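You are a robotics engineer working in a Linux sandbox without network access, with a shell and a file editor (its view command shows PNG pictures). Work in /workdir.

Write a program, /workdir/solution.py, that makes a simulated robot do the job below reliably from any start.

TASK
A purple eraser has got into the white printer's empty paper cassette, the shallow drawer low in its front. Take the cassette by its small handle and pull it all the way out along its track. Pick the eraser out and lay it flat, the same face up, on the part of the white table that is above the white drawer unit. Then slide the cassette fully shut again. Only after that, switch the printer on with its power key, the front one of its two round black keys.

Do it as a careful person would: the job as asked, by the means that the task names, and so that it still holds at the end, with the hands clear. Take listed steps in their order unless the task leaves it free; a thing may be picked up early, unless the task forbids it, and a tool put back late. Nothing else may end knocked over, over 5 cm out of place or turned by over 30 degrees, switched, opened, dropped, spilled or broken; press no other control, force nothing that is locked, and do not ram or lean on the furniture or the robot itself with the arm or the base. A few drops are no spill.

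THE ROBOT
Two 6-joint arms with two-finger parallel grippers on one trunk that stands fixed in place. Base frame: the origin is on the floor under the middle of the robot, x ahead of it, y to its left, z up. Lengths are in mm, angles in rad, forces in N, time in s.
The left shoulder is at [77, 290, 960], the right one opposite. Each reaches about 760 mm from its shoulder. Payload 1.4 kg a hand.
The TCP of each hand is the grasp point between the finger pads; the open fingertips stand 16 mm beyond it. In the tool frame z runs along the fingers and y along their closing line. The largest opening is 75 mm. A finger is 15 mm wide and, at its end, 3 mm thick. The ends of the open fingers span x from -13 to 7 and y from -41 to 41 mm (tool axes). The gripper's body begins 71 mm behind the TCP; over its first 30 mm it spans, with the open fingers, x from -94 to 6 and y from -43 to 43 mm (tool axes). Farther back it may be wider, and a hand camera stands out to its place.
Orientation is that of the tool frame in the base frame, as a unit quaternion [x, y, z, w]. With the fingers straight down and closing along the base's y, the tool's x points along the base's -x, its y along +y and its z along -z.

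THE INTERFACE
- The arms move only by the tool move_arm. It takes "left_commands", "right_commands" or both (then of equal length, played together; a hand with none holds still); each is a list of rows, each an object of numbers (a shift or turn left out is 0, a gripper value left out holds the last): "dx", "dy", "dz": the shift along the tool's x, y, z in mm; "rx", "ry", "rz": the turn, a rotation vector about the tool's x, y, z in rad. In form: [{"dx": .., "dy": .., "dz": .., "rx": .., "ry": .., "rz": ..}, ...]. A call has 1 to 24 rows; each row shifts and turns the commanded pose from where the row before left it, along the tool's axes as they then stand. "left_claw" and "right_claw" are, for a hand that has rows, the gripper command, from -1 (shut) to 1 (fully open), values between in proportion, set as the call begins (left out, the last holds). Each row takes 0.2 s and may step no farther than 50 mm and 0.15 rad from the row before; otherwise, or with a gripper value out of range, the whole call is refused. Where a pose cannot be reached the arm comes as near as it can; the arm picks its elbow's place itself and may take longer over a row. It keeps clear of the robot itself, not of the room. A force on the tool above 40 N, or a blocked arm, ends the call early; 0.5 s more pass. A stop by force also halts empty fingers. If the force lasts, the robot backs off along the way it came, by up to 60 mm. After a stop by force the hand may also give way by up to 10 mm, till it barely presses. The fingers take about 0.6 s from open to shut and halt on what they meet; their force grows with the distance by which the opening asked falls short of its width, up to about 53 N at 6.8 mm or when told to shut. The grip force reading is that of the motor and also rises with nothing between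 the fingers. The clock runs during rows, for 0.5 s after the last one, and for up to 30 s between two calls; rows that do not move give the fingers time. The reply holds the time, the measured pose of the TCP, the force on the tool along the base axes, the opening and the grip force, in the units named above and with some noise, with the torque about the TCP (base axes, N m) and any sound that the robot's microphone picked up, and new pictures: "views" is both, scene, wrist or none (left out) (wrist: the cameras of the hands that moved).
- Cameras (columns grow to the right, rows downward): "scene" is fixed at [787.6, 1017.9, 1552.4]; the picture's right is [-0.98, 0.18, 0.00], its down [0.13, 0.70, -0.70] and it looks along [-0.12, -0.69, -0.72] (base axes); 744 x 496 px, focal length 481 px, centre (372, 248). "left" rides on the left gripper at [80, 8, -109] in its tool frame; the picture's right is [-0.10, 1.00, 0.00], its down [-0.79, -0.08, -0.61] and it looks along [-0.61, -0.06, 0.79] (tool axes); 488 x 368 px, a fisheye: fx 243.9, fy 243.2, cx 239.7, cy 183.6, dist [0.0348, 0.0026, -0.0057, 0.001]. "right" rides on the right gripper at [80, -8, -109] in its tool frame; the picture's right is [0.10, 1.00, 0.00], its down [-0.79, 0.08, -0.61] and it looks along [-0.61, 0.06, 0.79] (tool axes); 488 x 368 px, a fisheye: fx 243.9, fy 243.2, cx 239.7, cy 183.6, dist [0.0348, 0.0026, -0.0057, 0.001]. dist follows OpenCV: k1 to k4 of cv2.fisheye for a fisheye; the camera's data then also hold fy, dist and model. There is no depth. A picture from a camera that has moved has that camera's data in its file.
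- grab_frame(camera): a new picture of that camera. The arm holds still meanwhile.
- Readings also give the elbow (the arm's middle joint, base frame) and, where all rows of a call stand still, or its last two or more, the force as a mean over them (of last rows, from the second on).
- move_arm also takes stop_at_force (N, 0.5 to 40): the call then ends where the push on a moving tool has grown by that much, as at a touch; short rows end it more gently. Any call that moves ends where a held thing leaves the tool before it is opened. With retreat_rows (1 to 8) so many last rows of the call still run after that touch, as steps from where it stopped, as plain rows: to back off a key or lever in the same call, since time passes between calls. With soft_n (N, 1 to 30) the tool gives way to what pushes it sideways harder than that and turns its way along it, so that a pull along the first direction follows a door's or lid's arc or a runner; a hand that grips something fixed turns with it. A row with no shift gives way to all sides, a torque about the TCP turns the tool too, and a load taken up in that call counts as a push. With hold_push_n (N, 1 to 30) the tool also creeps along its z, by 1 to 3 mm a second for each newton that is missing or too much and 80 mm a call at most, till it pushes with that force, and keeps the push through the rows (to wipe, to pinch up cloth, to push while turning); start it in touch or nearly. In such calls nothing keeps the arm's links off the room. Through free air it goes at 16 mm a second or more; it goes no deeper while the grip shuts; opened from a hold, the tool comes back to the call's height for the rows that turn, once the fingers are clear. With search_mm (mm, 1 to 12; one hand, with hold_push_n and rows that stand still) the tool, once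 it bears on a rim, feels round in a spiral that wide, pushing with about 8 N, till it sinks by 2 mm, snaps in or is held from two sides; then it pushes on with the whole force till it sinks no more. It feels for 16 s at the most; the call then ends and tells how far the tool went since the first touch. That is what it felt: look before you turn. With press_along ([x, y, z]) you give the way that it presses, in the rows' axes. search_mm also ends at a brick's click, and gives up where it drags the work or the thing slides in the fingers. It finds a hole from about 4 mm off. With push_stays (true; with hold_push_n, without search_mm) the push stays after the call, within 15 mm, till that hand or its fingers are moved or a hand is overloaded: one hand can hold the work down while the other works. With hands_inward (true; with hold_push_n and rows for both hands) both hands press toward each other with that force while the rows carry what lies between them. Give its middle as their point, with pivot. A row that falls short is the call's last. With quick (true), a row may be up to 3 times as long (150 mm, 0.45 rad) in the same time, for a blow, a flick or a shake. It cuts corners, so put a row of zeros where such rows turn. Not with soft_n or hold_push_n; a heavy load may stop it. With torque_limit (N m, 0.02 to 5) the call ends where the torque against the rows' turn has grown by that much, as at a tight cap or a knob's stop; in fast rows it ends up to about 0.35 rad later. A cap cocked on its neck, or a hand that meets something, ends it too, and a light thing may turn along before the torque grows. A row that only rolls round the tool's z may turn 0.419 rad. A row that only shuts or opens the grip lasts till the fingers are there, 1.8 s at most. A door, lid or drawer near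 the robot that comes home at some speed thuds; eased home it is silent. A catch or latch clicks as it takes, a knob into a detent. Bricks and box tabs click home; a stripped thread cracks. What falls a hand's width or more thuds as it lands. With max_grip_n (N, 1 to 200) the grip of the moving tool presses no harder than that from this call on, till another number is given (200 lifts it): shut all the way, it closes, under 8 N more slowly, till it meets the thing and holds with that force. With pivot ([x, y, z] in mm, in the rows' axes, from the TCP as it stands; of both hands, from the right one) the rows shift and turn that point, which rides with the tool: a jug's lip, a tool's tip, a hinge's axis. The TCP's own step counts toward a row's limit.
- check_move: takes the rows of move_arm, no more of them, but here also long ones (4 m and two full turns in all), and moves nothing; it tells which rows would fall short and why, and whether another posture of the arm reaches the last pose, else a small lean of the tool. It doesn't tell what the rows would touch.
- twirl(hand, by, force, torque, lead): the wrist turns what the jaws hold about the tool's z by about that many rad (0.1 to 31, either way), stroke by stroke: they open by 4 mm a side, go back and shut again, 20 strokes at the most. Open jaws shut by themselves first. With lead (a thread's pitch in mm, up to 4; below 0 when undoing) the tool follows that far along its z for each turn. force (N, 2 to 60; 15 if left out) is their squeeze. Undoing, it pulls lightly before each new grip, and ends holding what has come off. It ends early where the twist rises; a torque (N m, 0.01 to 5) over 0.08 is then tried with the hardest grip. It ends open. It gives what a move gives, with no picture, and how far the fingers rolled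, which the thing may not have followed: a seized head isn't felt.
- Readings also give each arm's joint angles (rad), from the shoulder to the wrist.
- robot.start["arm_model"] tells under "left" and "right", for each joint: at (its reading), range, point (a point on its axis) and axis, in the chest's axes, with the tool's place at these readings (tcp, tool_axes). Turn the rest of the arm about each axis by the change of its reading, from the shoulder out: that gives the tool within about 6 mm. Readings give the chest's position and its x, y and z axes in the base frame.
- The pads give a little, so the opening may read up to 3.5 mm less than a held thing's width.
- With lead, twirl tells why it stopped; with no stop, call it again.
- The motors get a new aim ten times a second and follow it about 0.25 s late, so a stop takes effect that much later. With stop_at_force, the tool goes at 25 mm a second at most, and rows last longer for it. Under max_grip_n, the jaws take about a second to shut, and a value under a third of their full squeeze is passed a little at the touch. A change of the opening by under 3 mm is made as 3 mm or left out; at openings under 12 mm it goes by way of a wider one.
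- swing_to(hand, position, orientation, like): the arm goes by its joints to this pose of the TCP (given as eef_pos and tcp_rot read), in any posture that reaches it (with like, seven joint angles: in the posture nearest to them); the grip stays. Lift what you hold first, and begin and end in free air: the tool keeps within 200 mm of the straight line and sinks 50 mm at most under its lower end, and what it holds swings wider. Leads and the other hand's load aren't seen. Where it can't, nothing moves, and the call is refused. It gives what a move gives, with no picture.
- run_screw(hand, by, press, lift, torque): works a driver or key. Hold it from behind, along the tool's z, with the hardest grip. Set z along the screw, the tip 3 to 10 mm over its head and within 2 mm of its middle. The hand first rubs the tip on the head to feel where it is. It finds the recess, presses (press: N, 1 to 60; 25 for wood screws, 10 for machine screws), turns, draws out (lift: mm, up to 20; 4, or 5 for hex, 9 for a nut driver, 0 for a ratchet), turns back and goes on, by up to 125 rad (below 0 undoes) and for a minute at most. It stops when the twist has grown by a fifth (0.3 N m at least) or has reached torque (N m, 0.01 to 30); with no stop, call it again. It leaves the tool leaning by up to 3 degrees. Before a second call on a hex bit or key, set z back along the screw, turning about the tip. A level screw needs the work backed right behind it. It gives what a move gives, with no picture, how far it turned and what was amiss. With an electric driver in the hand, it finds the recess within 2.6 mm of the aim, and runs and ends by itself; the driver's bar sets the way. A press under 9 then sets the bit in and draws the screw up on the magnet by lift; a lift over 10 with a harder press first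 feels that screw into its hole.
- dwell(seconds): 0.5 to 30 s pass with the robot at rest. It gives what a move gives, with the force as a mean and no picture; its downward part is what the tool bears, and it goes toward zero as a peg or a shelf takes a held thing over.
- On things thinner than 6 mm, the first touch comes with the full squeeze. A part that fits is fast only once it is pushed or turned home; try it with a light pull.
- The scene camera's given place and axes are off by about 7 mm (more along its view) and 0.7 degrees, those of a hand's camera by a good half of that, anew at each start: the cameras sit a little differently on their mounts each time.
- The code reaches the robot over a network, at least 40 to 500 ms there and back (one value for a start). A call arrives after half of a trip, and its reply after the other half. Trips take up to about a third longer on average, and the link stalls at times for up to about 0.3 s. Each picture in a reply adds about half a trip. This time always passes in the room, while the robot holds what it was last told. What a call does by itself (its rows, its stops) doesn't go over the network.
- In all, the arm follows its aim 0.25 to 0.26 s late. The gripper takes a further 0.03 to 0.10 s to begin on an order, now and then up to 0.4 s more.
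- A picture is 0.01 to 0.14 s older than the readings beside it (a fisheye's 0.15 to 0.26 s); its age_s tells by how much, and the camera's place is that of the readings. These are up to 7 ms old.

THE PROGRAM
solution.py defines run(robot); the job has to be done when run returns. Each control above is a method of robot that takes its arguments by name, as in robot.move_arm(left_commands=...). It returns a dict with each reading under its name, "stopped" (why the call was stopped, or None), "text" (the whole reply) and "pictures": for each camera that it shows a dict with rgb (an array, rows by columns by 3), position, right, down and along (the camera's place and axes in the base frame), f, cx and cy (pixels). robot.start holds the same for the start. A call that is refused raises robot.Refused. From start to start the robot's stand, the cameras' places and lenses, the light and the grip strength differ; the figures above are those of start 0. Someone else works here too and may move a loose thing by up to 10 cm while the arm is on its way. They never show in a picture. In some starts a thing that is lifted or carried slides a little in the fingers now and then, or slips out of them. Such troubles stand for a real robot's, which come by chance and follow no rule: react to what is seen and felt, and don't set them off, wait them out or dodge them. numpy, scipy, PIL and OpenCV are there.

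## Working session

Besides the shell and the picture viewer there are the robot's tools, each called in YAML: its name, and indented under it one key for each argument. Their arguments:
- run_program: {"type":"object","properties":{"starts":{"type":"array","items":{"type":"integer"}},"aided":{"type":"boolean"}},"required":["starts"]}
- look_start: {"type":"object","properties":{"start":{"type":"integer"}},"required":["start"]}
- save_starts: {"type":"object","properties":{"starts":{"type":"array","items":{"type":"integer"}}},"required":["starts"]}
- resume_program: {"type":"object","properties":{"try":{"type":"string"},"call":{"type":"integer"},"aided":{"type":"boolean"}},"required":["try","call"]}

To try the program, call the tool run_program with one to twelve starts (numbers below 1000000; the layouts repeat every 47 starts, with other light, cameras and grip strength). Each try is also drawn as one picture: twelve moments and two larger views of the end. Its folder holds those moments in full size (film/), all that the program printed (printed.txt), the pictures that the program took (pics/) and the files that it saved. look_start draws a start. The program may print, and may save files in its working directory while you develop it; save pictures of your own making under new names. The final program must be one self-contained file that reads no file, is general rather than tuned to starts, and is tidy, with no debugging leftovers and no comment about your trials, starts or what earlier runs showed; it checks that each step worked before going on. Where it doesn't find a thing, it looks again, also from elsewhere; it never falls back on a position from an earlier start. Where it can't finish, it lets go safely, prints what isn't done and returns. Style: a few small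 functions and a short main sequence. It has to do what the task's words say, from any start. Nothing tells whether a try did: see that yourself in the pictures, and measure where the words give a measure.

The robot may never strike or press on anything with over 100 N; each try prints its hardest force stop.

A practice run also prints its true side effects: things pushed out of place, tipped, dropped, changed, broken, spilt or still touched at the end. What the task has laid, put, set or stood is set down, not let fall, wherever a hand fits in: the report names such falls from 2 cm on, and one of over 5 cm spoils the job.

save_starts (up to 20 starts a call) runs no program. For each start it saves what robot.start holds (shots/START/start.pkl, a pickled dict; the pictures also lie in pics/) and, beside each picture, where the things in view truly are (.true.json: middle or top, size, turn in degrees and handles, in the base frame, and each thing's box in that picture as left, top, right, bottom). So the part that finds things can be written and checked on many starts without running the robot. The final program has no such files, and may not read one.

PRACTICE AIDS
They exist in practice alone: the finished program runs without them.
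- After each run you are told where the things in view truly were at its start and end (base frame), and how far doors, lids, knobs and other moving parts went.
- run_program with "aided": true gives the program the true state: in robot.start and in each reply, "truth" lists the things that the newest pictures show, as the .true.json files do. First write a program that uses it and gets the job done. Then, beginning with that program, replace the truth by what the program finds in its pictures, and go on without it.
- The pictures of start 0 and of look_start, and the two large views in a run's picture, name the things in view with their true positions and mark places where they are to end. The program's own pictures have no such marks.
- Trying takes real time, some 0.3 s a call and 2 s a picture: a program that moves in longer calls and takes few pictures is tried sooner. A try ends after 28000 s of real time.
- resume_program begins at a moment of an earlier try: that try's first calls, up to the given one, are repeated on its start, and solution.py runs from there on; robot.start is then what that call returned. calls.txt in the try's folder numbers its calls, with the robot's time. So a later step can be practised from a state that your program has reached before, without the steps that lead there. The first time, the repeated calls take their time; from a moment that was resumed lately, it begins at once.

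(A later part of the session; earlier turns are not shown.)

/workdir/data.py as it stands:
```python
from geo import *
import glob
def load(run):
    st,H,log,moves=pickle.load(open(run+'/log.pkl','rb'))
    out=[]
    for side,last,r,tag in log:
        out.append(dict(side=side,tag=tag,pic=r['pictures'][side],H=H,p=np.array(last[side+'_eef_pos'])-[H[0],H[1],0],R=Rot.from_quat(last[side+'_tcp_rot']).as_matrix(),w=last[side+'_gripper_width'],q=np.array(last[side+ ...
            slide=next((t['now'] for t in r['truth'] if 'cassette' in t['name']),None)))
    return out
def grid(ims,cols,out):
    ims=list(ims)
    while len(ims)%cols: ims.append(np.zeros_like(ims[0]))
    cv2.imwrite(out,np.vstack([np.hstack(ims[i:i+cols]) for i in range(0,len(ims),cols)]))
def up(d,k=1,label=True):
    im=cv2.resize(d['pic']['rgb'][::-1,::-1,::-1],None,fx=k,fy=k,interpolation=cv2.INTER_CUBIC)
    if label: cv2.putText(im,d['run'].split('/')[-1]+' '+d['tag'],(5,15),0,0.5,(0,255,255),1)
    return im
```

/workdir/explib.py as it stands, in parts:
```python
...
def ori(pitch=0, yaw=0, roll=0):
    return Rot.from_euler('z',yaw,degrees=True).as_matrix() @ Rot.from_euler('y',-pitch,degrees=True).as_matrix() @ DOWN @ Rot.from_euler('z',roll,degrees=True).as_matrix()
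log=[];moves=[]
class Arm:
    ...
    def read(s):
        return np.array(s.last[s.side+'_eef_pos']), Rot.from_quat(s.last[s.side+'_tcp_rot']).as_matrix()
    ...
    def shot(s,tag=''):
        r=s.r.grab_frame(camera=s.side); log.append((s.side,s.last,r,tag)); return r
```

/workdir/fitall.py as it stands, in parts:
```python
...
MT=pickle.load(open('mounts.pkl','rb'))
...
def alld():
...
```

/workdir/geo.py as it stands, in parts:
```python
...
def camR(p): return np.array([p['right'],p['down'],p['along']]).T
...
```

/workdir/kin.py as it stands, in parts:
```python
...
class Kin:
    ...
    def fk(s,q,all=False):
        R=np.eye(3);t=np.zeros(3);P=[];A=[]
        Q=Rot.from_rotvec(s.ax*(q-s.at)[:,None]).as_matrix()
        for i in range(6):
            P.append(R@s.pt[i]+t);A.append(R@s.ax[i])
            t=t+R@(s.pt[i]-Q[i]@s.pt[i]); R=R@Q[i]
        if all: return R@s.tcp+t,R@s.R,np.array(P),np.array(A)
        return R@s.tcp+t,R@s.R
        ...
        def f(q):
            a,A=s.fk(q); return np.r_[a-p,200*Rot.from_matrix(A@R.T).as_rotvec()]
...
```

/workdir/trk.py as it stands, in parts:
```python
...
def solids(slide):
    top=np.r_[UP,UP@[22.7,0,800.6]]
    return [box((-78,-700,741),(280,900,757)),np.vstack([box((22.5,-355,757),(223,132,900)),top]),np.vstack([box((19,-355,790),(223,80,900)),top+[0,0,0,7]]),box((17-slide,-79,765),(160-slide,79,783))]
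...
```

View /workdir/pics/a.png

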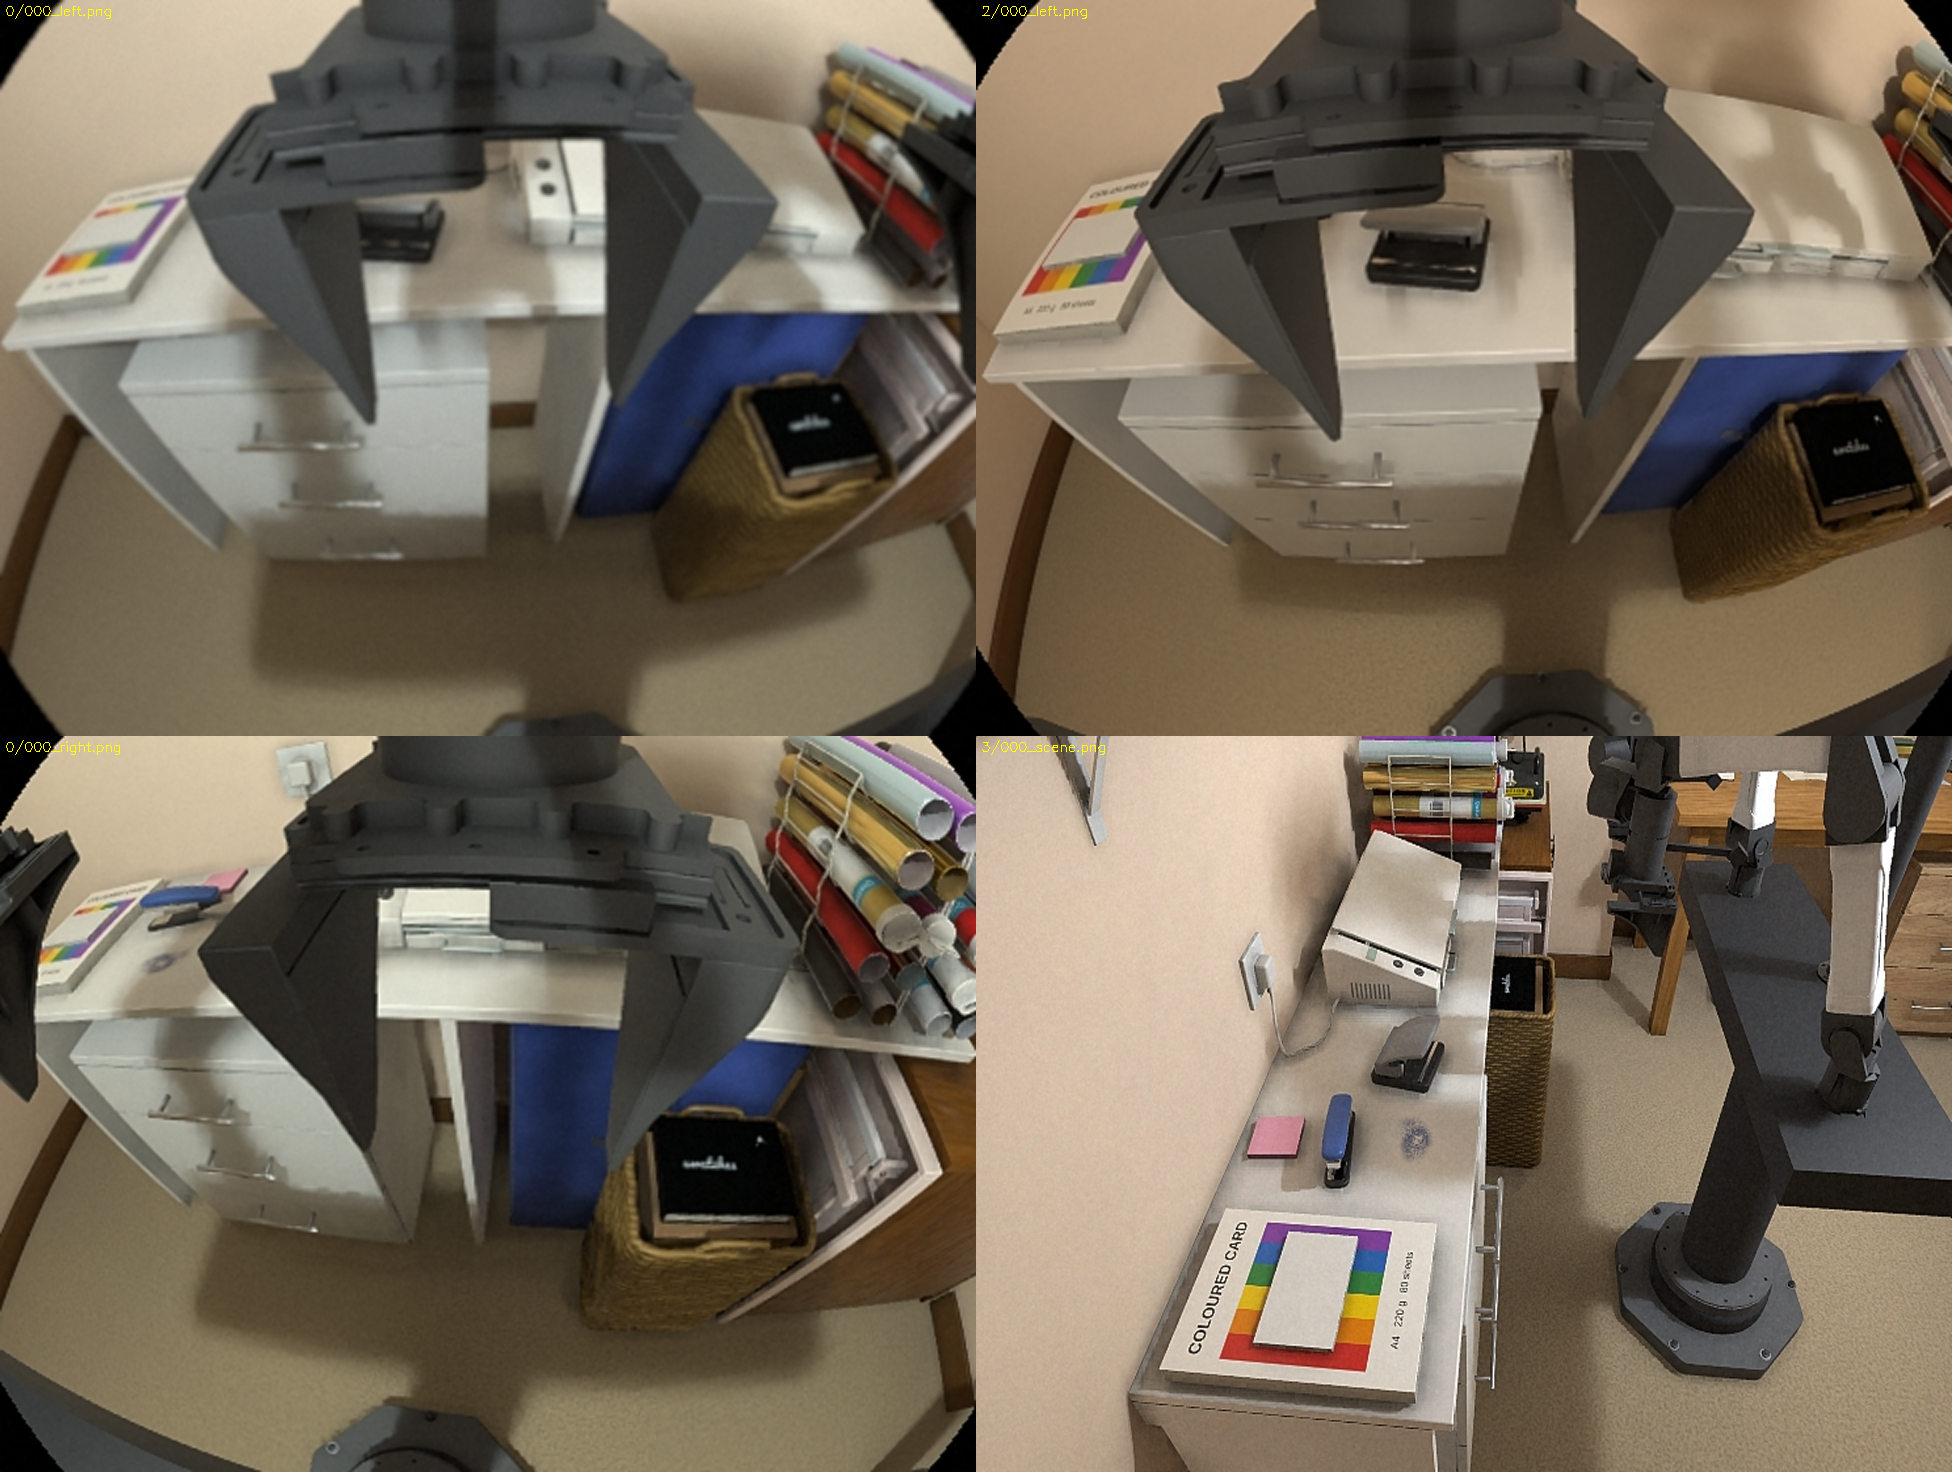

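```bash
cd /workdir; cat > jo.py <<'EOF'
from fitall import *
from kin import Kin
DD=alld();res=pickle.load(open('poses.pkl','rb'))
W=np.array([1,1,1,400,400,400.])
def jac(k,d,mode):
    q=d['q'][[0,1,3,4,5,6]];a,A,P,AX=k.fk(q,True);J=np.vstack([np.cross(AX,a-P).T,AX.T])
    cols=[J*0.03,np.vstack([np.eye(3)*3,np.zeros((3,3))]),np.vstack([A*1.5,np.zeros((3,3))]),np.vstack([np.zeros((3,3)),A*0.006])]
    if mode: cols.append(J[:,1:4]*(J[2,1:4]/500)*0.015)
    return np.hstack(cols)
for mode in(0,1):
  print('mode',mode)
  for s in range(8):
    st=pickle.load(open(f'runs/007_start{s}/log.pkl','rb'))[0]
    for side in('right','left'):
        k=Kin(st,side);I=[i for i,d in enumerate(DD) if d['run'][-1]==str(s) and d['side']==side and res[i][2]>0.56]
        Js=[jac(k,DD[i],mode)*W[:,None] for i in I];ys=[res[i][0][:6]*W for i in I]
        def fit(ix):
            A=np.vstack([Js[j] for j in ix]);y=np.concatenate([ys[j] for j in ix]);return np.linalg.solve(A.T@A+np.eye(A.shape[1]),A.T@y)
        x=fit(range(len(I)));r=np.array([y-J@x for J,y in zip(Js,ys)]);raw=np.array(ys)-np.mean(ys,0)
        out=[s,side,'rms',r.std(0),'raw',raw.std(0),'dq',np.degrees(x[:6]*0.03)]
        if side=='left':
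            x=fit([j for j,i in enumerate(I) if '_er' in DD[i]['tag']])
            for j,i in enumerate(I):
                if 'goal' in DD[i]['tag']: out+=['goal',ys[j]-Js[j]@x]
        print(*out)
EOF
python3 jo.py
```

```text
mode 0
0 right rms [0.5 1.1 0.5 0.6 0.8 1.4] raw [0.9 1.  1.3 0.6 1.  1.8] dq [-0.4  0.6 -0.3  1.  -0.9 -0.1]
0 left rms [1.1 0.6 1.5 1.3 0.6 1.4] raw [2.3 2.  1.1 4.4 1.4 1.2] dq [-0.1  0.  -0.2 -3.5 -0.3  0.3] goal [-0.8  2.9  2.8 -4.4  0.9 -3. ]
1 right rms [0.6 1.1 0.5 0.6 0.9 1.6] raw [1.4 0.9 1.1 0.8 1.4 3.1] dq [-0.5  0.6 -0.8  1.3 -1.2  1.8]
1 left rms [0.7 0.9 0.8 2.2 0.9 0.9] raw [1.1 1.5 0.9 3.2 4.6 2.3] dq [-0.7  0.1  0.6 -1.  -0.3 -2.5] goal [ 1.2 -4.8  1.4 -7.9  0.7 -1.3]
2 right rms [0.6 1.  0.8 0.7 1.2 1.5] raw [2.3 2.8 3.5 3.3 5.2 3.4] dq [-0.2  0.2 -0.1  2.9  0.4 -5.1]
2 left rms [1.  1.7 0.4 1.4 1.  0.9] raw [0.8 3.8 2.3 8.6 4.  3.1] dq [-0.4  0.8 -0.2  2.4 -0.8  3. ] goal [ 6.2 -4.3  1.2 -2.8  0.6 -1.4]
3 right rms [0.8 0.9 0.6 0.8 0.8 1.5] raw [1.3 1.6 1.2 1.8 1.9 2. ] dq [-0.2  0.5 -0.1 -0.  -0.2 -1.8]
3 left rms [0.7 0.7 1.4 2.5 0.9 0.5] raw [1.8 1.  1.8 1.3 1.4 0.6] dq [ 0.3  0.7 -0.6 -1.6  1.2  0.5] goal [ 1.8 -0.9  3.6 -7.1 -2.2 -0.3]
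4 right rms [1.  1.2 1.4 0.9 1.4 1.3] raw [1.8 3.  4.8 3.4 3.8 3.5] dq [-0.4 -0.2  0.8 -6.5 -1.6  0.8]
4 left rms [0.7 1.3 0.3 0.9 0.8 1. ] raw [2.1 2.7 2.  4.4 5.9 2.6] dq [ 0.   0.5  0.1  2.1  0.9 -2.3] goal [ 1.9 -6.3  0.2 -1.3 -0.1 -1.3]
5 right rms [0.5 1.2 0.5 0.6 0.7 1.3] raw [1.4 1.1 2.2 1.8 1.1 2.6] dq [-0.8  0.6 -0.6  2.8 -2.7 -0.2]
5 left rms [0.9 1.  1.1 0.7 0.8 0.9] raw [0.9 4.  3.2 6.8 3.1 1.8] dq [ 0.1  0.9 -0.1  2.5  0.2  2.5] goal [ 6.7 -6.7  3.7 -0.1 -0.4 -1.8]
6 right rms [0.5 1.3 0.5 0.4 1.  1.4] raw [1.4 1.3 1.3 2.5 1.4 2.2] dq [ 0.1  0.6 -0.7  1.4  0.8  2.4]
6 left rms [0.6 1.4 1.1 1.8 0.7 0.9] raw [1.5 3.5 2.7 6.3 6.3 2.9] dq [ 0.3  0.5  0.   2.2  1.  -3. ] goal [ 3.5 -7.1  3.1 -4.2 -2.7 -1.2]
7 right rms [0.9 1.1 0.7 0.7 1.3 1.1] raw [1.7 2.1 3.3 1.5 1.8 1.5] dq [ 0.1  0.4 -0.2  4.   0.7 -0.7]
7 left rms [0.8 1.8 2.  3.1 0.7 1.2] raw [ 1.3  4.3  3.5 10.8  2.1  1.1] dq [-1.   1.2 -0.1  1.8 -1.8 -1.5] goal [ 5.5 -5.8  5.4 -7.  -3.6  0.1]
mode 1
0 right rms [0.5 1.1 0.5 0.5 0.8 1.3] raw [0.9 1.  1.3 0.6 1.  1.8] dq [-0.4  0.5 -0.3  0.9 -0.8 -0.1]
0 left rms [1.1 0.6 1.1 1.2 0.7 1.4] raw [2.3 2.  1.1 4.4 1.4 1.2] dq [-0.1 -1.5  0.3 -3.6 -0.2  0.3] goal [-0.8  3.   2.2 -4.3  1.4 -3. ]
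1 right rms [0.6 1.1 0.5 0.6 0.9 1.6] raw [1.4 0.9 1.1 0.8 1.4 3.1] dq [-0.5  0.8 -1.1  1.1 -1.2  1.9]
1 left rms [0.8 0.8 0.8 2.2 0.9 0.9] raw [1.1 1.5 0.9 3.2 4.6 2.3] dq [-0.7 -0.5  0.9 -1.  -0.3 -2.5] goal [ 1.2 -4.7  1.  -7.9  1.2 -1.3]
2 right rms [0.6 1.  0.8 0.7 1.1 1.5] raw [2.3 2.8 3.5 3.3 5.2 3.4] dq [-0.2  0.5 -0.5  2.9  0.5 -5.1]
2 left rms [1.  1.7 0.4 1.4 1.  0.9] raw [0.8 3.8 2.3 8.6 4.  3.1] dq [-0.4  0.9  0.   2.5 -0.8  3. ] goal [ 6.3 -4.   0.5 -2.7  1.8 -1.4]
3 right rms [0.7 1.  0.5 0.7 0.7 1.5] raw [1.3 1.6 1.2 1.8 1.9 2. ] dq [-0.2  0.  -0.4  0.1 -0.3 -1.8]
3 left rms [0.8 0.7 1.1 2.3 1.2 0.5] raw [1.8 1.  1.8 1.3 1.4 0.6] dq [ 0.2 -1.1  0.  -2.   1.1  0.5] goal [ 1.8 -0.7  2.3 -6.9 -0.8 -0.3]
4 right rms [0.8 1.1 1.  0.8 1.6 1.3] raw [1.8 3.  4.8 3.4 3.8 3.5] dq [-0.6 -1.7  1.3 -6.3 -1.8  0.7]
4 left rms [0.8 1.3 0.2 0.8 0.8 1. ] raw [2.1 2.7 2.  4.4 5.9 2.6] dq [ 0.   0.2  0.3  2.1  0.9 -2.3] goal [ 2.  -6.2 -0.5 -1.2  0.7 -1.3]
5 right rms [0.5 1.2 0.5 0.5 0.7 1.2] raw [1.4 1.1 2.2 1.8 1.1 2.6] dq [-0.7  0.5 -0.6  2.7 -2.6 -0.1]
5 left rms [0.9 1.  1.  0.7 0.8 0.9] raw [0.9 4.  3.2 6.8 3.1 1.8] dq [0.1 0.2 0.3 2.5 0.2 2.5] goal [ 6.7 -6.7  3.2 -0.1  0.2 -1.8]
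6 right rms [0.5 1.3 0.5 0.4 0.9 1.4] raw [1.4 1.3 1.3 2.5 1.4 2.2] dq [ 0.1  1.  -1.2  1.3  0.9  2.5]
6 left rms [0.6 1.4 1.  1.8 0.7 0.9] raw [1.5 3.5 2.7 6.3 6.3 2.9] dq [ 0.2  0.   0.4  2.   1.  -3. ] goal [ 3.6 -7.   2.7 -4.2 -2.  -1.2]
7 right rms [0.8 1.2 0.7 0.7 1.2 1.1] raw [1.7 2.1 3.3 1.5 1.8 1.5] dq [ 0.1  0.5 -0.7  4.   0.6 -0.8]
7 left rms [0.8 1.7 1.8 3.  0.7 1.2] raw [ 1.3  4.3  3.5 10.8  2.1  1.1] dq [-1.  -0.1  0.1  1.5 -1.8 -1.6] goal [ 5.5 -5.8  5.4 -7.  -3.6  0.1]
```

```bash
cd /workdir; mkdir -p src; cat > src/a_model.py <<'EOF'
"""Take the eraser out of the printer's cassette, shut the cassette and switch the printer on.

Places are given in the desk frame: the base frame's axes and heights, with x and y counted from
the handle of the shut cassette. Each hand finds that frame by fitting the edges of the printer
and the table to its camera's pictures, which also takes out the error of its own readings.
"""
from collections import namedtuple
from itertools import product

import cv2
import numpy as np
from scipy.optimize import least_squares
from scipy.spatial.transform import Rotation


class Trouble(Exception):
    """A step could not be done."""


def unit(v):
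    v = np.asarray(v, float)
    return v / np.maximum(np.linalg.norm(v, axis=-1, keepdims=True), 1e-9)


def turn(rotvec):
    return Rotation.from_rotvec(rotvec).as_matrix()


def turn_between(first, second):
    """Rotation vector, in outer axes, that takes the first set of axes to the second."""
    return Rotation.from_matrix(second @ first.T).as_rotvec()


def attitude(pitch, yaw=0, roll=0):
    """Tool axes: fingers raised by pitch from straight down, heading yaw, rolled (degrees)."""
    return Rotation.from_euler("ZYZ", [yaw, 180 - pitch, roll], degrees=True).as_matrix()


def heading(yaw):
    return np.array([np.cos(np.radians(yaw)), np.sin(np.radians(yaw)), 0.0])


# ---------------------------------------------------------------- shapes of the things (mm)

X, Y, Z = np.eye(3)
TABLE_TOP, TABLE_FRONT = 757.0, -78.5
HANDLE, TRAVEL, TRAY_FLOOR, TRAY_RIM = np.array([0.0, 0.0, 776.0]), 125.0, 769.0, 783.5
POWER_KEY, PRINT_KEY = np.array([58.0, 108.0, 819.0]), np.array([98.0, 108.0, 833.0])
KEY_UP, KEY_RADIUS, KEY_HEIGHT = unit([-0.33, 0, 0.944]), 9.5, 3.3
ERASER_LENGTH, ERASER_WIDTH, ERASER_HEIGHT = 62.0, 22.0, 12.0
SLEEVE_LENGTH, SLEEVE_OFFSET = 38.0, 10.0

DARK, BLUE, GREEN = range(3)
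EDGE = np.dtype([("at", float, 3), ("along", float, 3), ("facing", float, 3),
                 ("tone", int), ("slides", float)])


def line(a, b, tone=DARK, facing=(0, 0, 0), slides=0, count=None):
    """Sample points of an edge that has more of its tone on the left, going from a to b."""
    a, b = np.array(a, float), np.array(b, float)
    count = count or int(np.clip(1.6 * np.linalg.norm(b - a) ** 0.5, 3, 60))
    return np.array([(a + (b - a) * (i + 0.5) / count, unit(b - a), facing, tone, slides)
                     for i in range(count)], EDGE)


def key_outline(top):
    """The far half of a black key's top rim and the near half of its foot."""
    angles = np.arange(16) * np.pi / 8
    outward = np.outer(np.cos(angles), np.cross(Y, KEY_UP)) + np.outer(np.sin(angles), Y)
    return np.array([(top + KEY_RADIUS * o - drop * KEY_UP, np.cross(KEY_UP, o), side * o, DARK, 0)
                     for o in outward for drop, side in ((0, -1), (KEY_HEIGHT, 1))], EDGE)


DESK_EDGES = np.concatenate([
    # table: front edge and middle leg
    line((TABLE_FRONT, -560, 741.5), (TABLE_FRONT, 700, 741.5), DARK, -X),
    line((-55.4, 14.8, 730), (-55.4, 14.8, 200), DARK, -X),
    line((-55.4, 32.9, 200), (-55.4, 32.9, 730), DARK, -X),
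    # printer: slot, lid, key panel, display and keys
    line((22.8, 80, 790), (22.8, -270, 790), DARK, -X),
    line((23.1, 80.9, 806.5), (219.1, 80.9, 875), DARK, Y),
    line((223.8, -350, 881), (223.8, 78, 881), BLUE, KEY_UP),
    line((159, -355.6, 859.8), (21, -355.6, 811.8), DARK, KEY_UP),
    line((219.6, 83.8, 870.2), (25.6, 83.8, 803.2), DARK, Y),
    line((222.3, 88, 870.7), (222.3, 128, 870.7), BLUE, KEY_UP),
    line((23, 86, 762.5), (23, 128, 762.5), DARK, -X),
    line((141.5, 88.5, 845.1), (153.5, 88.5, 849.3), GREEN, KEY_UP),
    line((155.1, 89, 850.7), (155.1, 128, 850.7), GREEN, KEY_UP),
    line((153.4, 127.7, 849.6), (141.4, 127.7, 845.4), GREEN, KEY_UP),
    line((141.2, 128, 845.3), (141.2, 89, 845.3), GREEN, KEY_UP),
    key_outline(POWER_KEY),
    key_outline(PRINT_KEY),
    # cassette: front panel and left wall
    line((16.8, -77, 765.9), (16.8, 77, 765.9), DARK, -X, 1),
    line((24.9, 77, 783.5), (24.9, -77, 783.5), DARK, Z, 1),
    line((16.4, -78.4, 782), (16.4, -78.4, 766), DARK, -X, 1),
    line((17.6, 79.9, 766), (17.6, 79.9, 782), DARK, -X, 1),
    line((30, 79.3, 766.3), (140, 79.3, 766.3), DARK, Y, 1),
])


def box(low, high, *more_faces):
    """A convex solid as rows of outward normal and distance."""
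    faces = np.c_[np.vstack([np.eye(3), -np.eye(3)]), np.r_[high, np.negative(low)]]
    return np.vstack([faces, *more_faces])


SLOPE = KEY_UP @ [22.7, 0, 800.6]
TABLE = box((TABLE_FRONT, -700, 741), (280, 900, TABLE_TOP))
PRINTER = [box((22.5, -355, TABLE_TOP), (223, 132, 900), np.r_[KEY_UP, SLOPE]),
           box((19, -355, 790), (223, 80, 900), np.r_[KEY_UP, SLOPE + 7])]


def cassette_block(slide):
    return box((17 - slide, -79, 765), (160 - slide, 79, 783))


def distance(points, solids):
    """How far each point lies, at the least, outside all the solids."""
    return np.min([(points @ s[:, :3].T - s[:, 3]).max(-1) for s in solids], axis=0)


def hidden(eye, points, solids):
    """Which points have a solid between them and the eye."""
    blocked = np.zeros(len(points), bool)
    for faces in solids:
        rate = (points - eye) @ faces[:, :3].T
        t = (faces[:, 3] - 2 - faces[:, :3] @ eye) / np.where(np.abs(rate) < 1e-9, 1e-9, rate)
        blocked |= np.where(rate < 0, t, 0).max(1) < np.where(rate >= 0, t, 1).min(1).clip(max=1)
    return blocked


def finger_edges(opening):
    """Outline of the open fingers as their camera sees it, in the tool frame."""
    outline = [((7.8, 21.2, -51.1), (7.8, 6.25, -15.1), 10), ((7.8, 6.25, -15.1), (7.4, 1.7, 11.9), 10),
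               ((7.4, 1.2, 11.9), (7.4, 0.5, 11.9), 3), ((-10, 0, 10.9), (-45.6, 0.6, -39), 10)]
    lines = []
    for (a, b, count), side in product(outline, (1, -1)):
        ends = (np.array([a, b]) + Y * opening / 2) * [1, side, 1]
        lines.append(line(*ends[::-side], count=count))
    return np.concatenate(lines)
EOF
cat > src/b_vision.py <<'EOF'


# ---------------------------------------------------------------- seeing

class Picture:
    """A fisheye picture with the measures of tone in which edges are sought."""

    def __init__(self, shot):
        self.centre, self.focal = np.array([shot["cx"], shot["cy"]]), np.array([shot["f"], shot["fy"]])
        self.bend = np.r_[shot["dist"][::-1], 1.0]
        rgb = cv2.GaussianBlur(shot["rgb"].astype(np.float32), (0, 0), 0.7)
        self.grey = rgb @ np.float32([0.25, 0.5, 0.25])
        self.colour = np.log(cv2.GaussianBlur(rgb, (0, 0), 0.9) + 12)
        r, g, b = self.colour.transpose(2, 0, 1)
        white = np.float32(np.percentile(self.grey, 75))
        self.tones = np.vstack([-self.grey / (0.7 * white), 3 * (b - r), 4 * g - 2 * (r + b)])
        self.covered = np.zeros(self.grey.shape, np.uint8)

    def project(self, points):
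        off_axis = np.hypot(points[..., :1], points[..., 1:2]) + 1e-9
        angle = np.arctan2(off_axis, points[..., 2:])
        scale = angle * np.polyval(self.bend, angle ** 2) / off_axis
        return self.centre + self.focal * points[..., :2] * scale

    def ray(self, pixel):
        flat = (pixel - self.centre) / self.focal
        angle = radius = np.linalg.norm(flat)
        for _ in range(6):
            angle = radius / np.polyval(self.bend, angle ** 2)
        return np.r_[np.sin(angle) * unit(flat), np.cos(angle)]

    def shows(self, pixels):
        """Which pixels lie inside the picture and are not covered by the hand."""
        limit = np.array(self.grey.shape[::-1]) - 5
        inside = (pixels > 4).all(1) & (pixels < limit).all(1)
        inside &= np.linalg.norm((pixels - self.centre) / self.focal, axis=1) < 1.03
        u, v = pixels.clip(0, limit).round().astype(int).T
        return inside & (self.covered[v, u] == 0)

    def match(self, points, tangents, tones, reach):
        """For edge points in camera axes: pixel, normal, offset of the best edge near by, its weight."""
        pixels = self.project(points)
        normals = unit(self.project(points + 0.1 * tangents) - pixels)[:, ::-1] * [1, -1]
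        steps = np.arange(-reach - 1, reach + 1.01, 0.5)
        u, v = (pixels[:, None] + steps[:, None] * normals[:, None]).transpose(2, 0, 1)
        v = v.clip(0, len(self.grey) - 1) + len(self.grey) * tones[:, None]
        profile = cv2.remap(self.tones, np.float32(u), np.float32(v), cv2.INTER_LINEAR,
                            borderMode=cv2.BORDER_REPLICATE)
        rise = profile[:, 2:] - profile[:, :-2]
        before, here, after, steps = rise[:, :-2], rise[:, 1:-1], rise[:, 2:], steps[2:-2]
        peaks = np.where((here >= before) & (here >= after), here, 0).clip(0)
        best = (np.tanh(peaks / 0.12) * np.exp(-0.5 * (steps / reach) ** 2)).argmax(1)
        before, here, after, peak = (a[np.arange(len(best)), best] for a in (before, here, after, peaks))
        between = (0.25 * (after - before) / np.maximum(2 * here - before - after, 1e-6)).clip(-0.25, 0.25)
        return pixels, normals, steps[best] + between, np.tanh((peak - 0.015).clip(0) / 0.06)

    def support(self, points, tangents, tones):
        """From 0 to 1 for each edge point: how well the picture bears it out."""
        if not len(points):
            return np.zeros(1)
        _, _, offsets, weights = self.match(points, tangents, tones, 2)
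        return weights * np.exp(-0.5 * (offsets / 0.9) ** 2)


Fit = namedtuple("Fit", "score share x")


def fit_edges(picture, visible, seen, x, expected, spread):
    """Vary x till the edges visible(x), put in camera axes by seen(x, edges), lie on the picture's."""
    for reach in (10, 7, 5, 3, 2, 2):
        edges = visible(x)
        if len(edges) < 20:
            return Fit(-np.inf, 0.0, x)
        pixels, normals, offsets, weights = picture.match(*seen(x, edges), edges["tone"], reach)
        slopes = 1e3 * np.array([((picture.project(seen(x + d, edges)[0]) - pixels) * normals).sum(1)
                                 for d in np.diag(spread * 1e-3)])
        step = np.zeros(len(x))
        for _ in range(5):
            trusted = slopes * weights / (1 + ((offsets - step @ slopes) / (0.3 * reach)) ** 2) / (reach / 2) ** 2
            step = np.linalg.solve(trusted @ slopes.T + np.eye(len(x)), trusted @ offsets - (x - expected) / spread)
        x = x + step * spread
    edges = visible(x)
    support = picture.support(*seen(x, edges), edges["tone"])
    return Fit((support - 0.25).sum() - 0.5 * (((x - expected) / spread) ** 2).sum(), support.mean(), x)


def best_fit(picture, visible, seen, expected, spread, tries):
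    """The best of fits begun at the expected values and at scattered ones round them."""
    scatter = 0.7 * spread * np.random.default_rng(0).standard_normal((tries, len(spread)))
    scatter[0] = 0
    return max((fit_edges(picture, visible, seen, expected + s, expected, spread) for s in scatter),
               key=lambda fit: fit.score)


def fit_mount(picture, mount, opening):
    """Where the camera truly sits on its hand, from the fingers' outline: (mount, share of edges met)."""
    edges = finger_edges(opening)

    def seen(x, edges):
        axes = mount[1] @ turn(x[3:])
        return (edges["at"] - mount[0] - x[:3]) @ axes, edges["along"] @ axes

    fit = best_fit(picture, lambda x: edges, seen, np.zeros(6), np.repeat([3.0, 0.005], 3), 25)
    return (mount[0] + fit.x[:3], mount[1] @ turn(fit.x[3:])), fit.share


class View:
    """A hand camera's picture placed in the desk frame.

    x holds the shift and the turn from the hand's read pose to its true one, and the cassette's slide.
    """

    SPREAD = np.array([10, 10, 10, 0.045, 0.045, 0.045, 3])

    def __init__(self, picture, read_pose, mount, opening, x):
        self.picture, self.read_pose, self.mount, self.x = picture, read_pose, mount, x
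        finger = np.array([(8, 0, 16), (8, 3, 16), (-10, 0, 14), (8, 7, -15), (8, 30, -56),
                           (-70, 0, -56), (8, 0, -56)]) + Y * opening / 2
        body = np.array(list(product((-50, 8), (-48, 0, 48), (-56, -125))))
        for part in (finger, finger * [1, -1, 1], body):
            hull = cv2.convexHull(np.int32(picture.project((part - mount[0]) @ mount[1])))
            cv2.fillConvexPoly(picture.covered, hull, 1)
            cv2.polylines(picture.covered, [hull], True, 1, 8)

    def camera(self, x):
        tool = turn(x[3:6]) @ self.read_pose[1]
        return self.read_pose[0] + x[:3] + tool @ self.mount[0], tool @ self.mount[1]

    def pixels(self, points):
        eye, axes = self.camera(self.x)
        return self.picture.project((points - eye) @ axes)

    def point(self, pixel, height):
        """Where the line of sight through a pixel reaches that height."""
        eye, axes = self.camera(self.x)
        ray = axes @ self.picture.ray(pixel)
        return eye + ray * (height - eye[2]) / min(ray[2], -1e-3)

    def seen(self, x, edges):
        eye, axes = self.camera(x)
        return (edges["at"] - np.outer(edges["slides"] * x[6], X) - eye) @ axes, edges["along"] @ axes

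    def visible(self, x, edges=DESK_EDGES):
        eye, axes = self.camera(x)
        points = edges["at"] - np.outer(edges["slides"] * x[6], X)
        facing = ((eye - points) * edges["facing"]).sum(1) >= 0
        clear = ~hidden(eye, points, [TABLE, *PRINTER, cassette_block(x[6])])
        return edges[facing & clear & self.picture.shows(self.picture.project((points - eye) @ axes))]

    def support(self, x, edges):
        edges = self.visible(x, edges)
        return self.picture.support(*self.seen(x, edges), edges["tone"])

    def key_guesses(self):
        """Values of x that put the two keys on a pair of small dark spots."""
        grey = self.picture.grey
        dark = (grey < 0.6 * cv2.morphologyEx(grey, cv2.MORPH_CLOSE, np.ones((33, 33)))) & (self.picture.covered == 0)
        _, _, stats, centres = cv2.connectedComponentsWithStats(np.uint8(dark))
        spots = [c for c, (_, _, w, h, area) in zip(centres, stats) if 15 < area < 1500 and area > 0.5 * w * h]
        pairs = [(np.linalg.norm(self.point(b, PRINT_KEY[2]) - self.point(a, POWER_KEY[2]) - PRINT_KEY + POWER_KEY), i)
                 for (i, a), b in product(enumerate(spots), spots)]
        return [self.x + np.r_[POWER_KEY - self.point(spots[i], POWER_KEY[2]), np.zeros(4)]
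                for misfit, i in sorted(pairs)[:4] if misfit < 25]

    def fit_from(self, x, tries):
        """Fit the desk round x, and once more if the cassette shows to stand elsewhere."""
        fit = best_fit(self.picture, self.visible, self.seen, x, self.SPREAD, tries)
        cassette = DESK_EDGES[DESK_EDGES["slides"] > 0]
        x = max((np.r_[fit.x[:6], slide] for slide in np.arange(0, TRAVEL + 1)),
                key=lambda x: (self.support(x, cassette) - 0.25).sum())
        if abs(x[6] - fit.x[6]) < 2:
            return fit
        return max(fit, best_fit(self.picture, self.visible, self.seen, x, self.SPREAD, tries), key=lambda f: f.score)

    def locate(self):
        """Find the desk, near where it is expected or else by the printer's keys; True if found."""
        fit = self.fit_from(self.x, 30)
        if fit.share < 0.66:
            fit = max([fit] + [self.fit_from(x, 60) for x in self.key_guesses()], key=lambda f: f.score)
        found = fit.share > 0.55 and fit.score > 35
        self.x, self.fit = fit.x if found else self.x, fit
        return found
EOF
cat > t_vis.py <<'EOF'
import sys,time,pickle
exec(open('src/a_model.py').read()+open('src/b_vision.py').read())
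from fitall import alld,MT,camR,Rot
np.set_printoptions(precision=1,suppress=True,linewidth=170)
DD=alld();res=pickle.load(open('poses.pkl','rb'))
def given(d):
    p=d['pic'];return d['R'].T@(p['position']-[*d['H'][:2],0]-d['p']),d['R'].T@camR(p)
def mount(d):
    g=given(d);m=MT[(d['run'],d['side'])];return g[0]+m[:3]-[-0.33,0,4.06],g[1]@turn(m[3:])
if __name__=='__main__':
  from kin import ori;print(np.abs(attitude(40,20,70)-ori(40,20,70)).max())
  for tag in('survey0','survey1','over','l_er130','l_goal150'):
    for d in DD:
        if d['tag']==tag:
            m,sh=fit_mount(Picture(d['pic']),given(d),d['w']);M=mount(d)
            tip=np.array([0,0,5.]);print(tag,d['run'][-1],round(sh,2),m[0]-M[0],np.degrees(turn_between(m[1],M[1])),'tip',(tip-m[0])@m[1]-(tip-M[0])@M[1])
EOF
python3 t_vis.py
```

```text
4.440892098500626e-16
survey0 0 0.07 [-2.3  5.5  5.7] [-0.5  0.   0.1] tip [-4.4  1.3 -6.2]
survey0 1 0.11 [ 3.1  2.9 -0.9] [0.2 0.1 0.5] tip [-4.2  1.5  2.4]
survey0 2 0.07 [-3.1  0.8 -3.7] [0.1 0.2 0.1] tip [-0.8 -5.3  0.9]
survey0 3 0.09 [-0.1  2.6 -3.4] [-0.1 -0.4  0.5] tip [-3.3 -1.4  2.5]
survey0 4 0.05 [ 2.  -4.2  2. ] [ 0.2 -0.1 -0.1] tip [ 3.6  3.2 -0.1]
survey0 5 0.09 [-0.9 -6.6 -1.1] [-0.   0.1  0.5] tip [ 6.1 -1.1  0.7]
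survey0 6 0.1 [ 0.8 -1.9 -1.3] [-0.7  0.1 -0.2] tip [ 3.6 -0.2  1.6]
survey0 7 0.07 [-4.8 -0.2 -3.1] [-0.2  0.2 -0.1] tip [ 1.2 -6.2 -0.5]
survey1 0 0.29 [-3.3  0.9  4.7] [-0.5  0.1  0. ] tip [ 0.5  0.1 -5.8]
survey1 1 0.22 [ 2.3  1.5 -1.9] [0.2 0.1 0.4] tip [-2.7  0.3  2.8]
survey1 2 0.16 [ 3.2  2.  -1.4] [0.2 0.2 0.1] tip [-2.8  1.1  2.9]
survey1 3 0.2 [ 1.3  1.5 -1.5] [-0.1 -0.5  0.5] tip [-2.3  1.2  2. ]
survey1 4 0.13 [-2.3 -0.6  1.4] [ 0.2 -0.  -0. ] tip [ 0.3 -1.  -2.5]
survey1 5 0.27 [ 0.7  0.3 -1.8] [0.  0.1 0.6] tip [-1.2 -0.8  1.8]
survey1 6 0.27 [-0.2  0.6  1.9] [-0.6  0.2 -0.3] tip [ 1.1  0.8 -1.6]
survey1 7 0.16 [-2.4 -0.8 -1.2] [-0.1  0.2 -0.2] tip [ 1.5 -3.  -0.4]
over 0 0.1 [-0.2  4.8  5.9] [-0.4  0.   0.1] tip [-4.   3.1 -5.1]
over 1 0.13 [ 2.   1.7 -1.1] [0.2 0.  0.4] tip [-2.8  0.7  2. ]
over 2 0.15 [ 2.6  1.6 -0.2] [0.2 0.2 0.1] tip [-2.3  1.3  1.6]
over 3 0.1 [ 2.1  2.5 -0.2] [-0.  -0.5  0.5] tip [-3.5  2.6  1.3]
over 4 0.05 [ 1.2 -4.1  1.9] [ 0.2 -0.1 -0.1] tip [ 3.7  2.6 -0.5]
over 5 0.12 [-0.2 -0.6 -0.9] [0.  0.1 0.6] tip [-0.3 -0.8  0.6]
over 6 0.14 [2.  2.2 0.9] [-0.6  0.1 -0.2] tip [-0.9  1.9  0.4]
over 7 0.12 [-3.1 -2.  -1.9] [-0.1  0.2 -0.2] tip [ 2.9 -3.9 -0.3]
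l_er130 0 0.11 [-11.5   2.5   0.2] [ 0.   0.1 -0.5] tip [-2.9 -9.  -7. ]
l_er130 1 0.13 [-1.   5.  -0.8] [0.  0.2 0. ] tip [-5.3 -1.3  0.2]
l_er130 2 0.12 [0.  3.6 2.5] [ 0.1 -0.   0.4] tip [-4.4  1.9 -1.7]
l_er130 3 0.14 [-4.4 -1.2 -2.6] [-0.1 -0.  -0.1] tip [ 1.2 -5.1 -0.7]
l_er130 4 0.1 [ 1.2 -1.9 -1.3] [-0.5 -0.  -0.6] tip [ 3.7 -0.1  1.6]
l_er130 5 0.12 [ 1.5  3.2 -6.7] [-0.  -0.   0.3] tip [-3.4 -2.6  6.4]
l_er130 6 0.09 [-4.4 -0.8 -2.5] [-0.2  0.5 -0.2] tip [ 0.8 -6.2 -0.8]
l_er130 7 0.11 [ 2.8 -4.2 -0.9] [-0.1  0.1  0.5] tip [4.  1.1 2.2]
l_goal150 0 0.06 [-2.6  5.4  3.3] [ 0.1 -0.1 -0.5] tip [-5.   0.6 -3.9]
l_goal150 1 0.06 [2.7 3.4 2.2] [-0.   0.   0.1] tip [-3.1  3.7  0.1]
l_goal150 2 0.08 [1.2 3.5 2.8] [ 0.1 -0.1  0.4] tip [-4.1  3.1 -1.3]
l_goal150 3 0.05 [-2.3 -1.  -2.2] [-0.1 -0.1 -0.1] tip [ 1.2 -3.1  0.3]
l_goal150 4 0.11 [ 7.2 -3.1  2.2] [-0.5 -0.2 -0.7] tip [5.7 7.1 2.5]
l_goal150 5 0.13 [-1.9 -2.8 -8.3] [-0.1  0.1  0.1] tip [ 2.6 -6.9  5.2]
l_goal150 6 0.17 [-11.   -3.5  -5.2] [-0.2  0.7 -0.2] tip [  3.  -13.8  -2.9]
l_goal150 7 0.11 [ 1.3  2.  -2.6] [0.  0.1 0.6] tip [-2.7 -0.7  3. ]
```

```bash
cd /workdir; sed -i 's/ends\[::-side\]/ends[::side]/' src/a_model.py; python3 t_vis.py | awk '{print}' | cut -c1-110
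```

```text
4.440892098500626e-16
survey0 0 0.91 [0.2 0.7 0.4] [-0.2  0.1 -0.1] tip [-0.1  0.2 -0.3]
survey0 1 0.96 [ 0.1 -1.1  0.9] [0.2 0.  0.4] tip [ 0.3  0.5 -0.6]
survey0 2 0.97 [-0.1 -0.6 -0.1] [-0.1  0.   0.1] tip [ 0.6 -0.1  0. ]
survey0 3 0.88 [-0.5 -0.8 -0.2] [ 0.1 -0.3  0.3] tip [ 0.3  0.3 -0.1]
survey0 4 0.97 [-0.1 -0.3 -0. ] [ 0.1 -0.1  0.1] tip [-0.   0.1 -0. ]
survey0 5 0.95 [ 0.  -1.3  0.5] [0.2 0.1 0.5] tip [ 0.4  0.2 -0.3]
survey0 6 0.95 [ 0.   1.3 -0.1] [-0.4  0.  -0.3] tip [-0. -0.  0.]
survey0 7 0.98 [-0.   0.4  0.1] [-0.1  0.  -0.2] tip [ 0.2 -0.  -0.1]
survey1 0 0.54 [-1.3  1.7  1. ] [-0.4  0.  -0. ] tip [-0.8 -0.5 -1.7]
survey1 1 0.55 [-0.8 -1.   0.4] [0.2 0.  0.3] tip [ 0.2 -0.4 -0.8]
survey1 2 0.83 [ 0.5 -0.3  0.1] [-0.   0.2  0.1] tip [0.2 0.1 0.2]
survey1 3 0.61 [-1.2 -0.8 -0.4] [-0.  -0.4  0.3] tip [ 0.4 -0.1 -0.3]
survey1 4 0.68 [-0.6  0.2  0.3] [ 0.2 -0.   0.1] tip [-0.7 -0.2 -0.6]
survey1 5 0.59 [-0.4 -0.8  0. ] [0.1 0.  0.6] tip [-0.2 -0.3 -0.2]
survey1 6 0.54 [ 1.1  0.8 -0.3] [-0.5  0.  -0.2] tip [0.4 0.7 0.9]
survey1 7 0.7 [-0.7  1.2  0. ] [-0.   0.1 -0.2] tip [-0.7 -0.8 -0.5]
over 0 0.83 [-0.5  2.3 -0.3] [-0.3  0.  -0.1] tip [-1.5 -0.7 -0.2]
over 1 0.77 [-0.7 -0.7  0.8] [0.1 0.  0.4] tip [-0.  -0.1 -1. ]
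over 2 0.85 [ 0.4 -0.7 -0.1] [-0.   0.1  0.1] tip [ 0.6 -0.   0.3]
over 3 0.83 [-1.2 -0.9 -0.4] [-0.1 -0.4  0.3] tip [ 0.6 -0.2 -0.3]
over 4 0.88 [-0.3  0.4  0.5] [ 0.2 -0.1  0.1] tip [-0.9  0.1 -0.6]
over 5 0.75 [-0.8 -0.6  0.4] [ 0.1 -0.   0.5] tip [-0.3 -0.3 -0.7]
over 6 0.77 [ 0.8  0.8 -0. ] [-0.5 -0.  -0.3] tip [0.6 0.7 0.4]
over 7 0.77 [-0.3  1.2 -0.1] [-0.1  0.1 -0.2] tip [-0.7 -0.6 -0.2]
l_er130 0 0.81 [0.1 1.3 0.3] [-0.1 -0.  -0.5] tip [-0.3  0.4 -0.1]
l_er130 1 0.81 [-0.2  0.3  0.2] [-0.1 -0.   0.1] tip [-0.2  0.  -0.3]
l_er130 2 0.88 [-0.3 -0.5  0.2] [0.1 0.  0.3] tip [-0.1 -0.3 -0.3]
l_er130 3 0.83 [-0.1  0.9 -0.8] [-0.1 -0.1 -0.1] tip [-0.6 -0.2  0.7]
l_er130 4 0.83 [-0.   1.5 -0.4] [-0.3 -0.  -0.6] tip [-0.1 -0.2  0.4]
l_er130 5 0.85 [ 0.1 -0.1 -0.8] [-0.1 -0.1  0.2] tip [ 0.1 -0.3  0.7]
l_er130 6 0.84 [ 0.2 -0.   0.2] [-0.   0.2 -0.2] tip [ 0.3 -0.3 -0.1]
l_er130 7 0.83 [ 1.  -0.7 -0.7] [ 0.1 -0.1  0.5] tip [-0.1  0.5  1.1]
l_goal150 0 0.97 [-0.3  1.5  0.2] [-0.1 -0.  -0.5] tip [-0.5  0.  -0.3]
l_goal150 1 0.96 [-0.1 -0.1  0.6] [-0.   0.1  0. ] tip [ 0.1  0.1 -0.6]
l_goal150 2 0.9 [ 0.2 -0.8 -0.1] [ 0.1 -0.   0.3] tip [0.2 0.1 0.2]
l_goal150 3 0.96 [-0.5  0.4 -0.3] [-0.1 -0.1 -0.1] tip [-0.1 -0.3 -0.1]
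l_goal150 4 0.93 [-0.2  1.7 -0. ] [-0.4 -0.  -0.5] tip [-0.2 -0.  -0. ]
l_goal150 5 0.91 [ 0.1 -0.3 -0.1] [ 0.  -0.1  0.2] tip [0.  0.1 0.1]
l_goal150 6 0.95 [-0.   0.2  0.5] [-0.1  0.2 -0.1] tip [ 0.1 -0.2 -0.4]
l_goal150 7 0.93 [ 0.1 -1.7 -0.7] [0.1 0.1 0.6] tip [ 0.7 -0.6  0.5]
```

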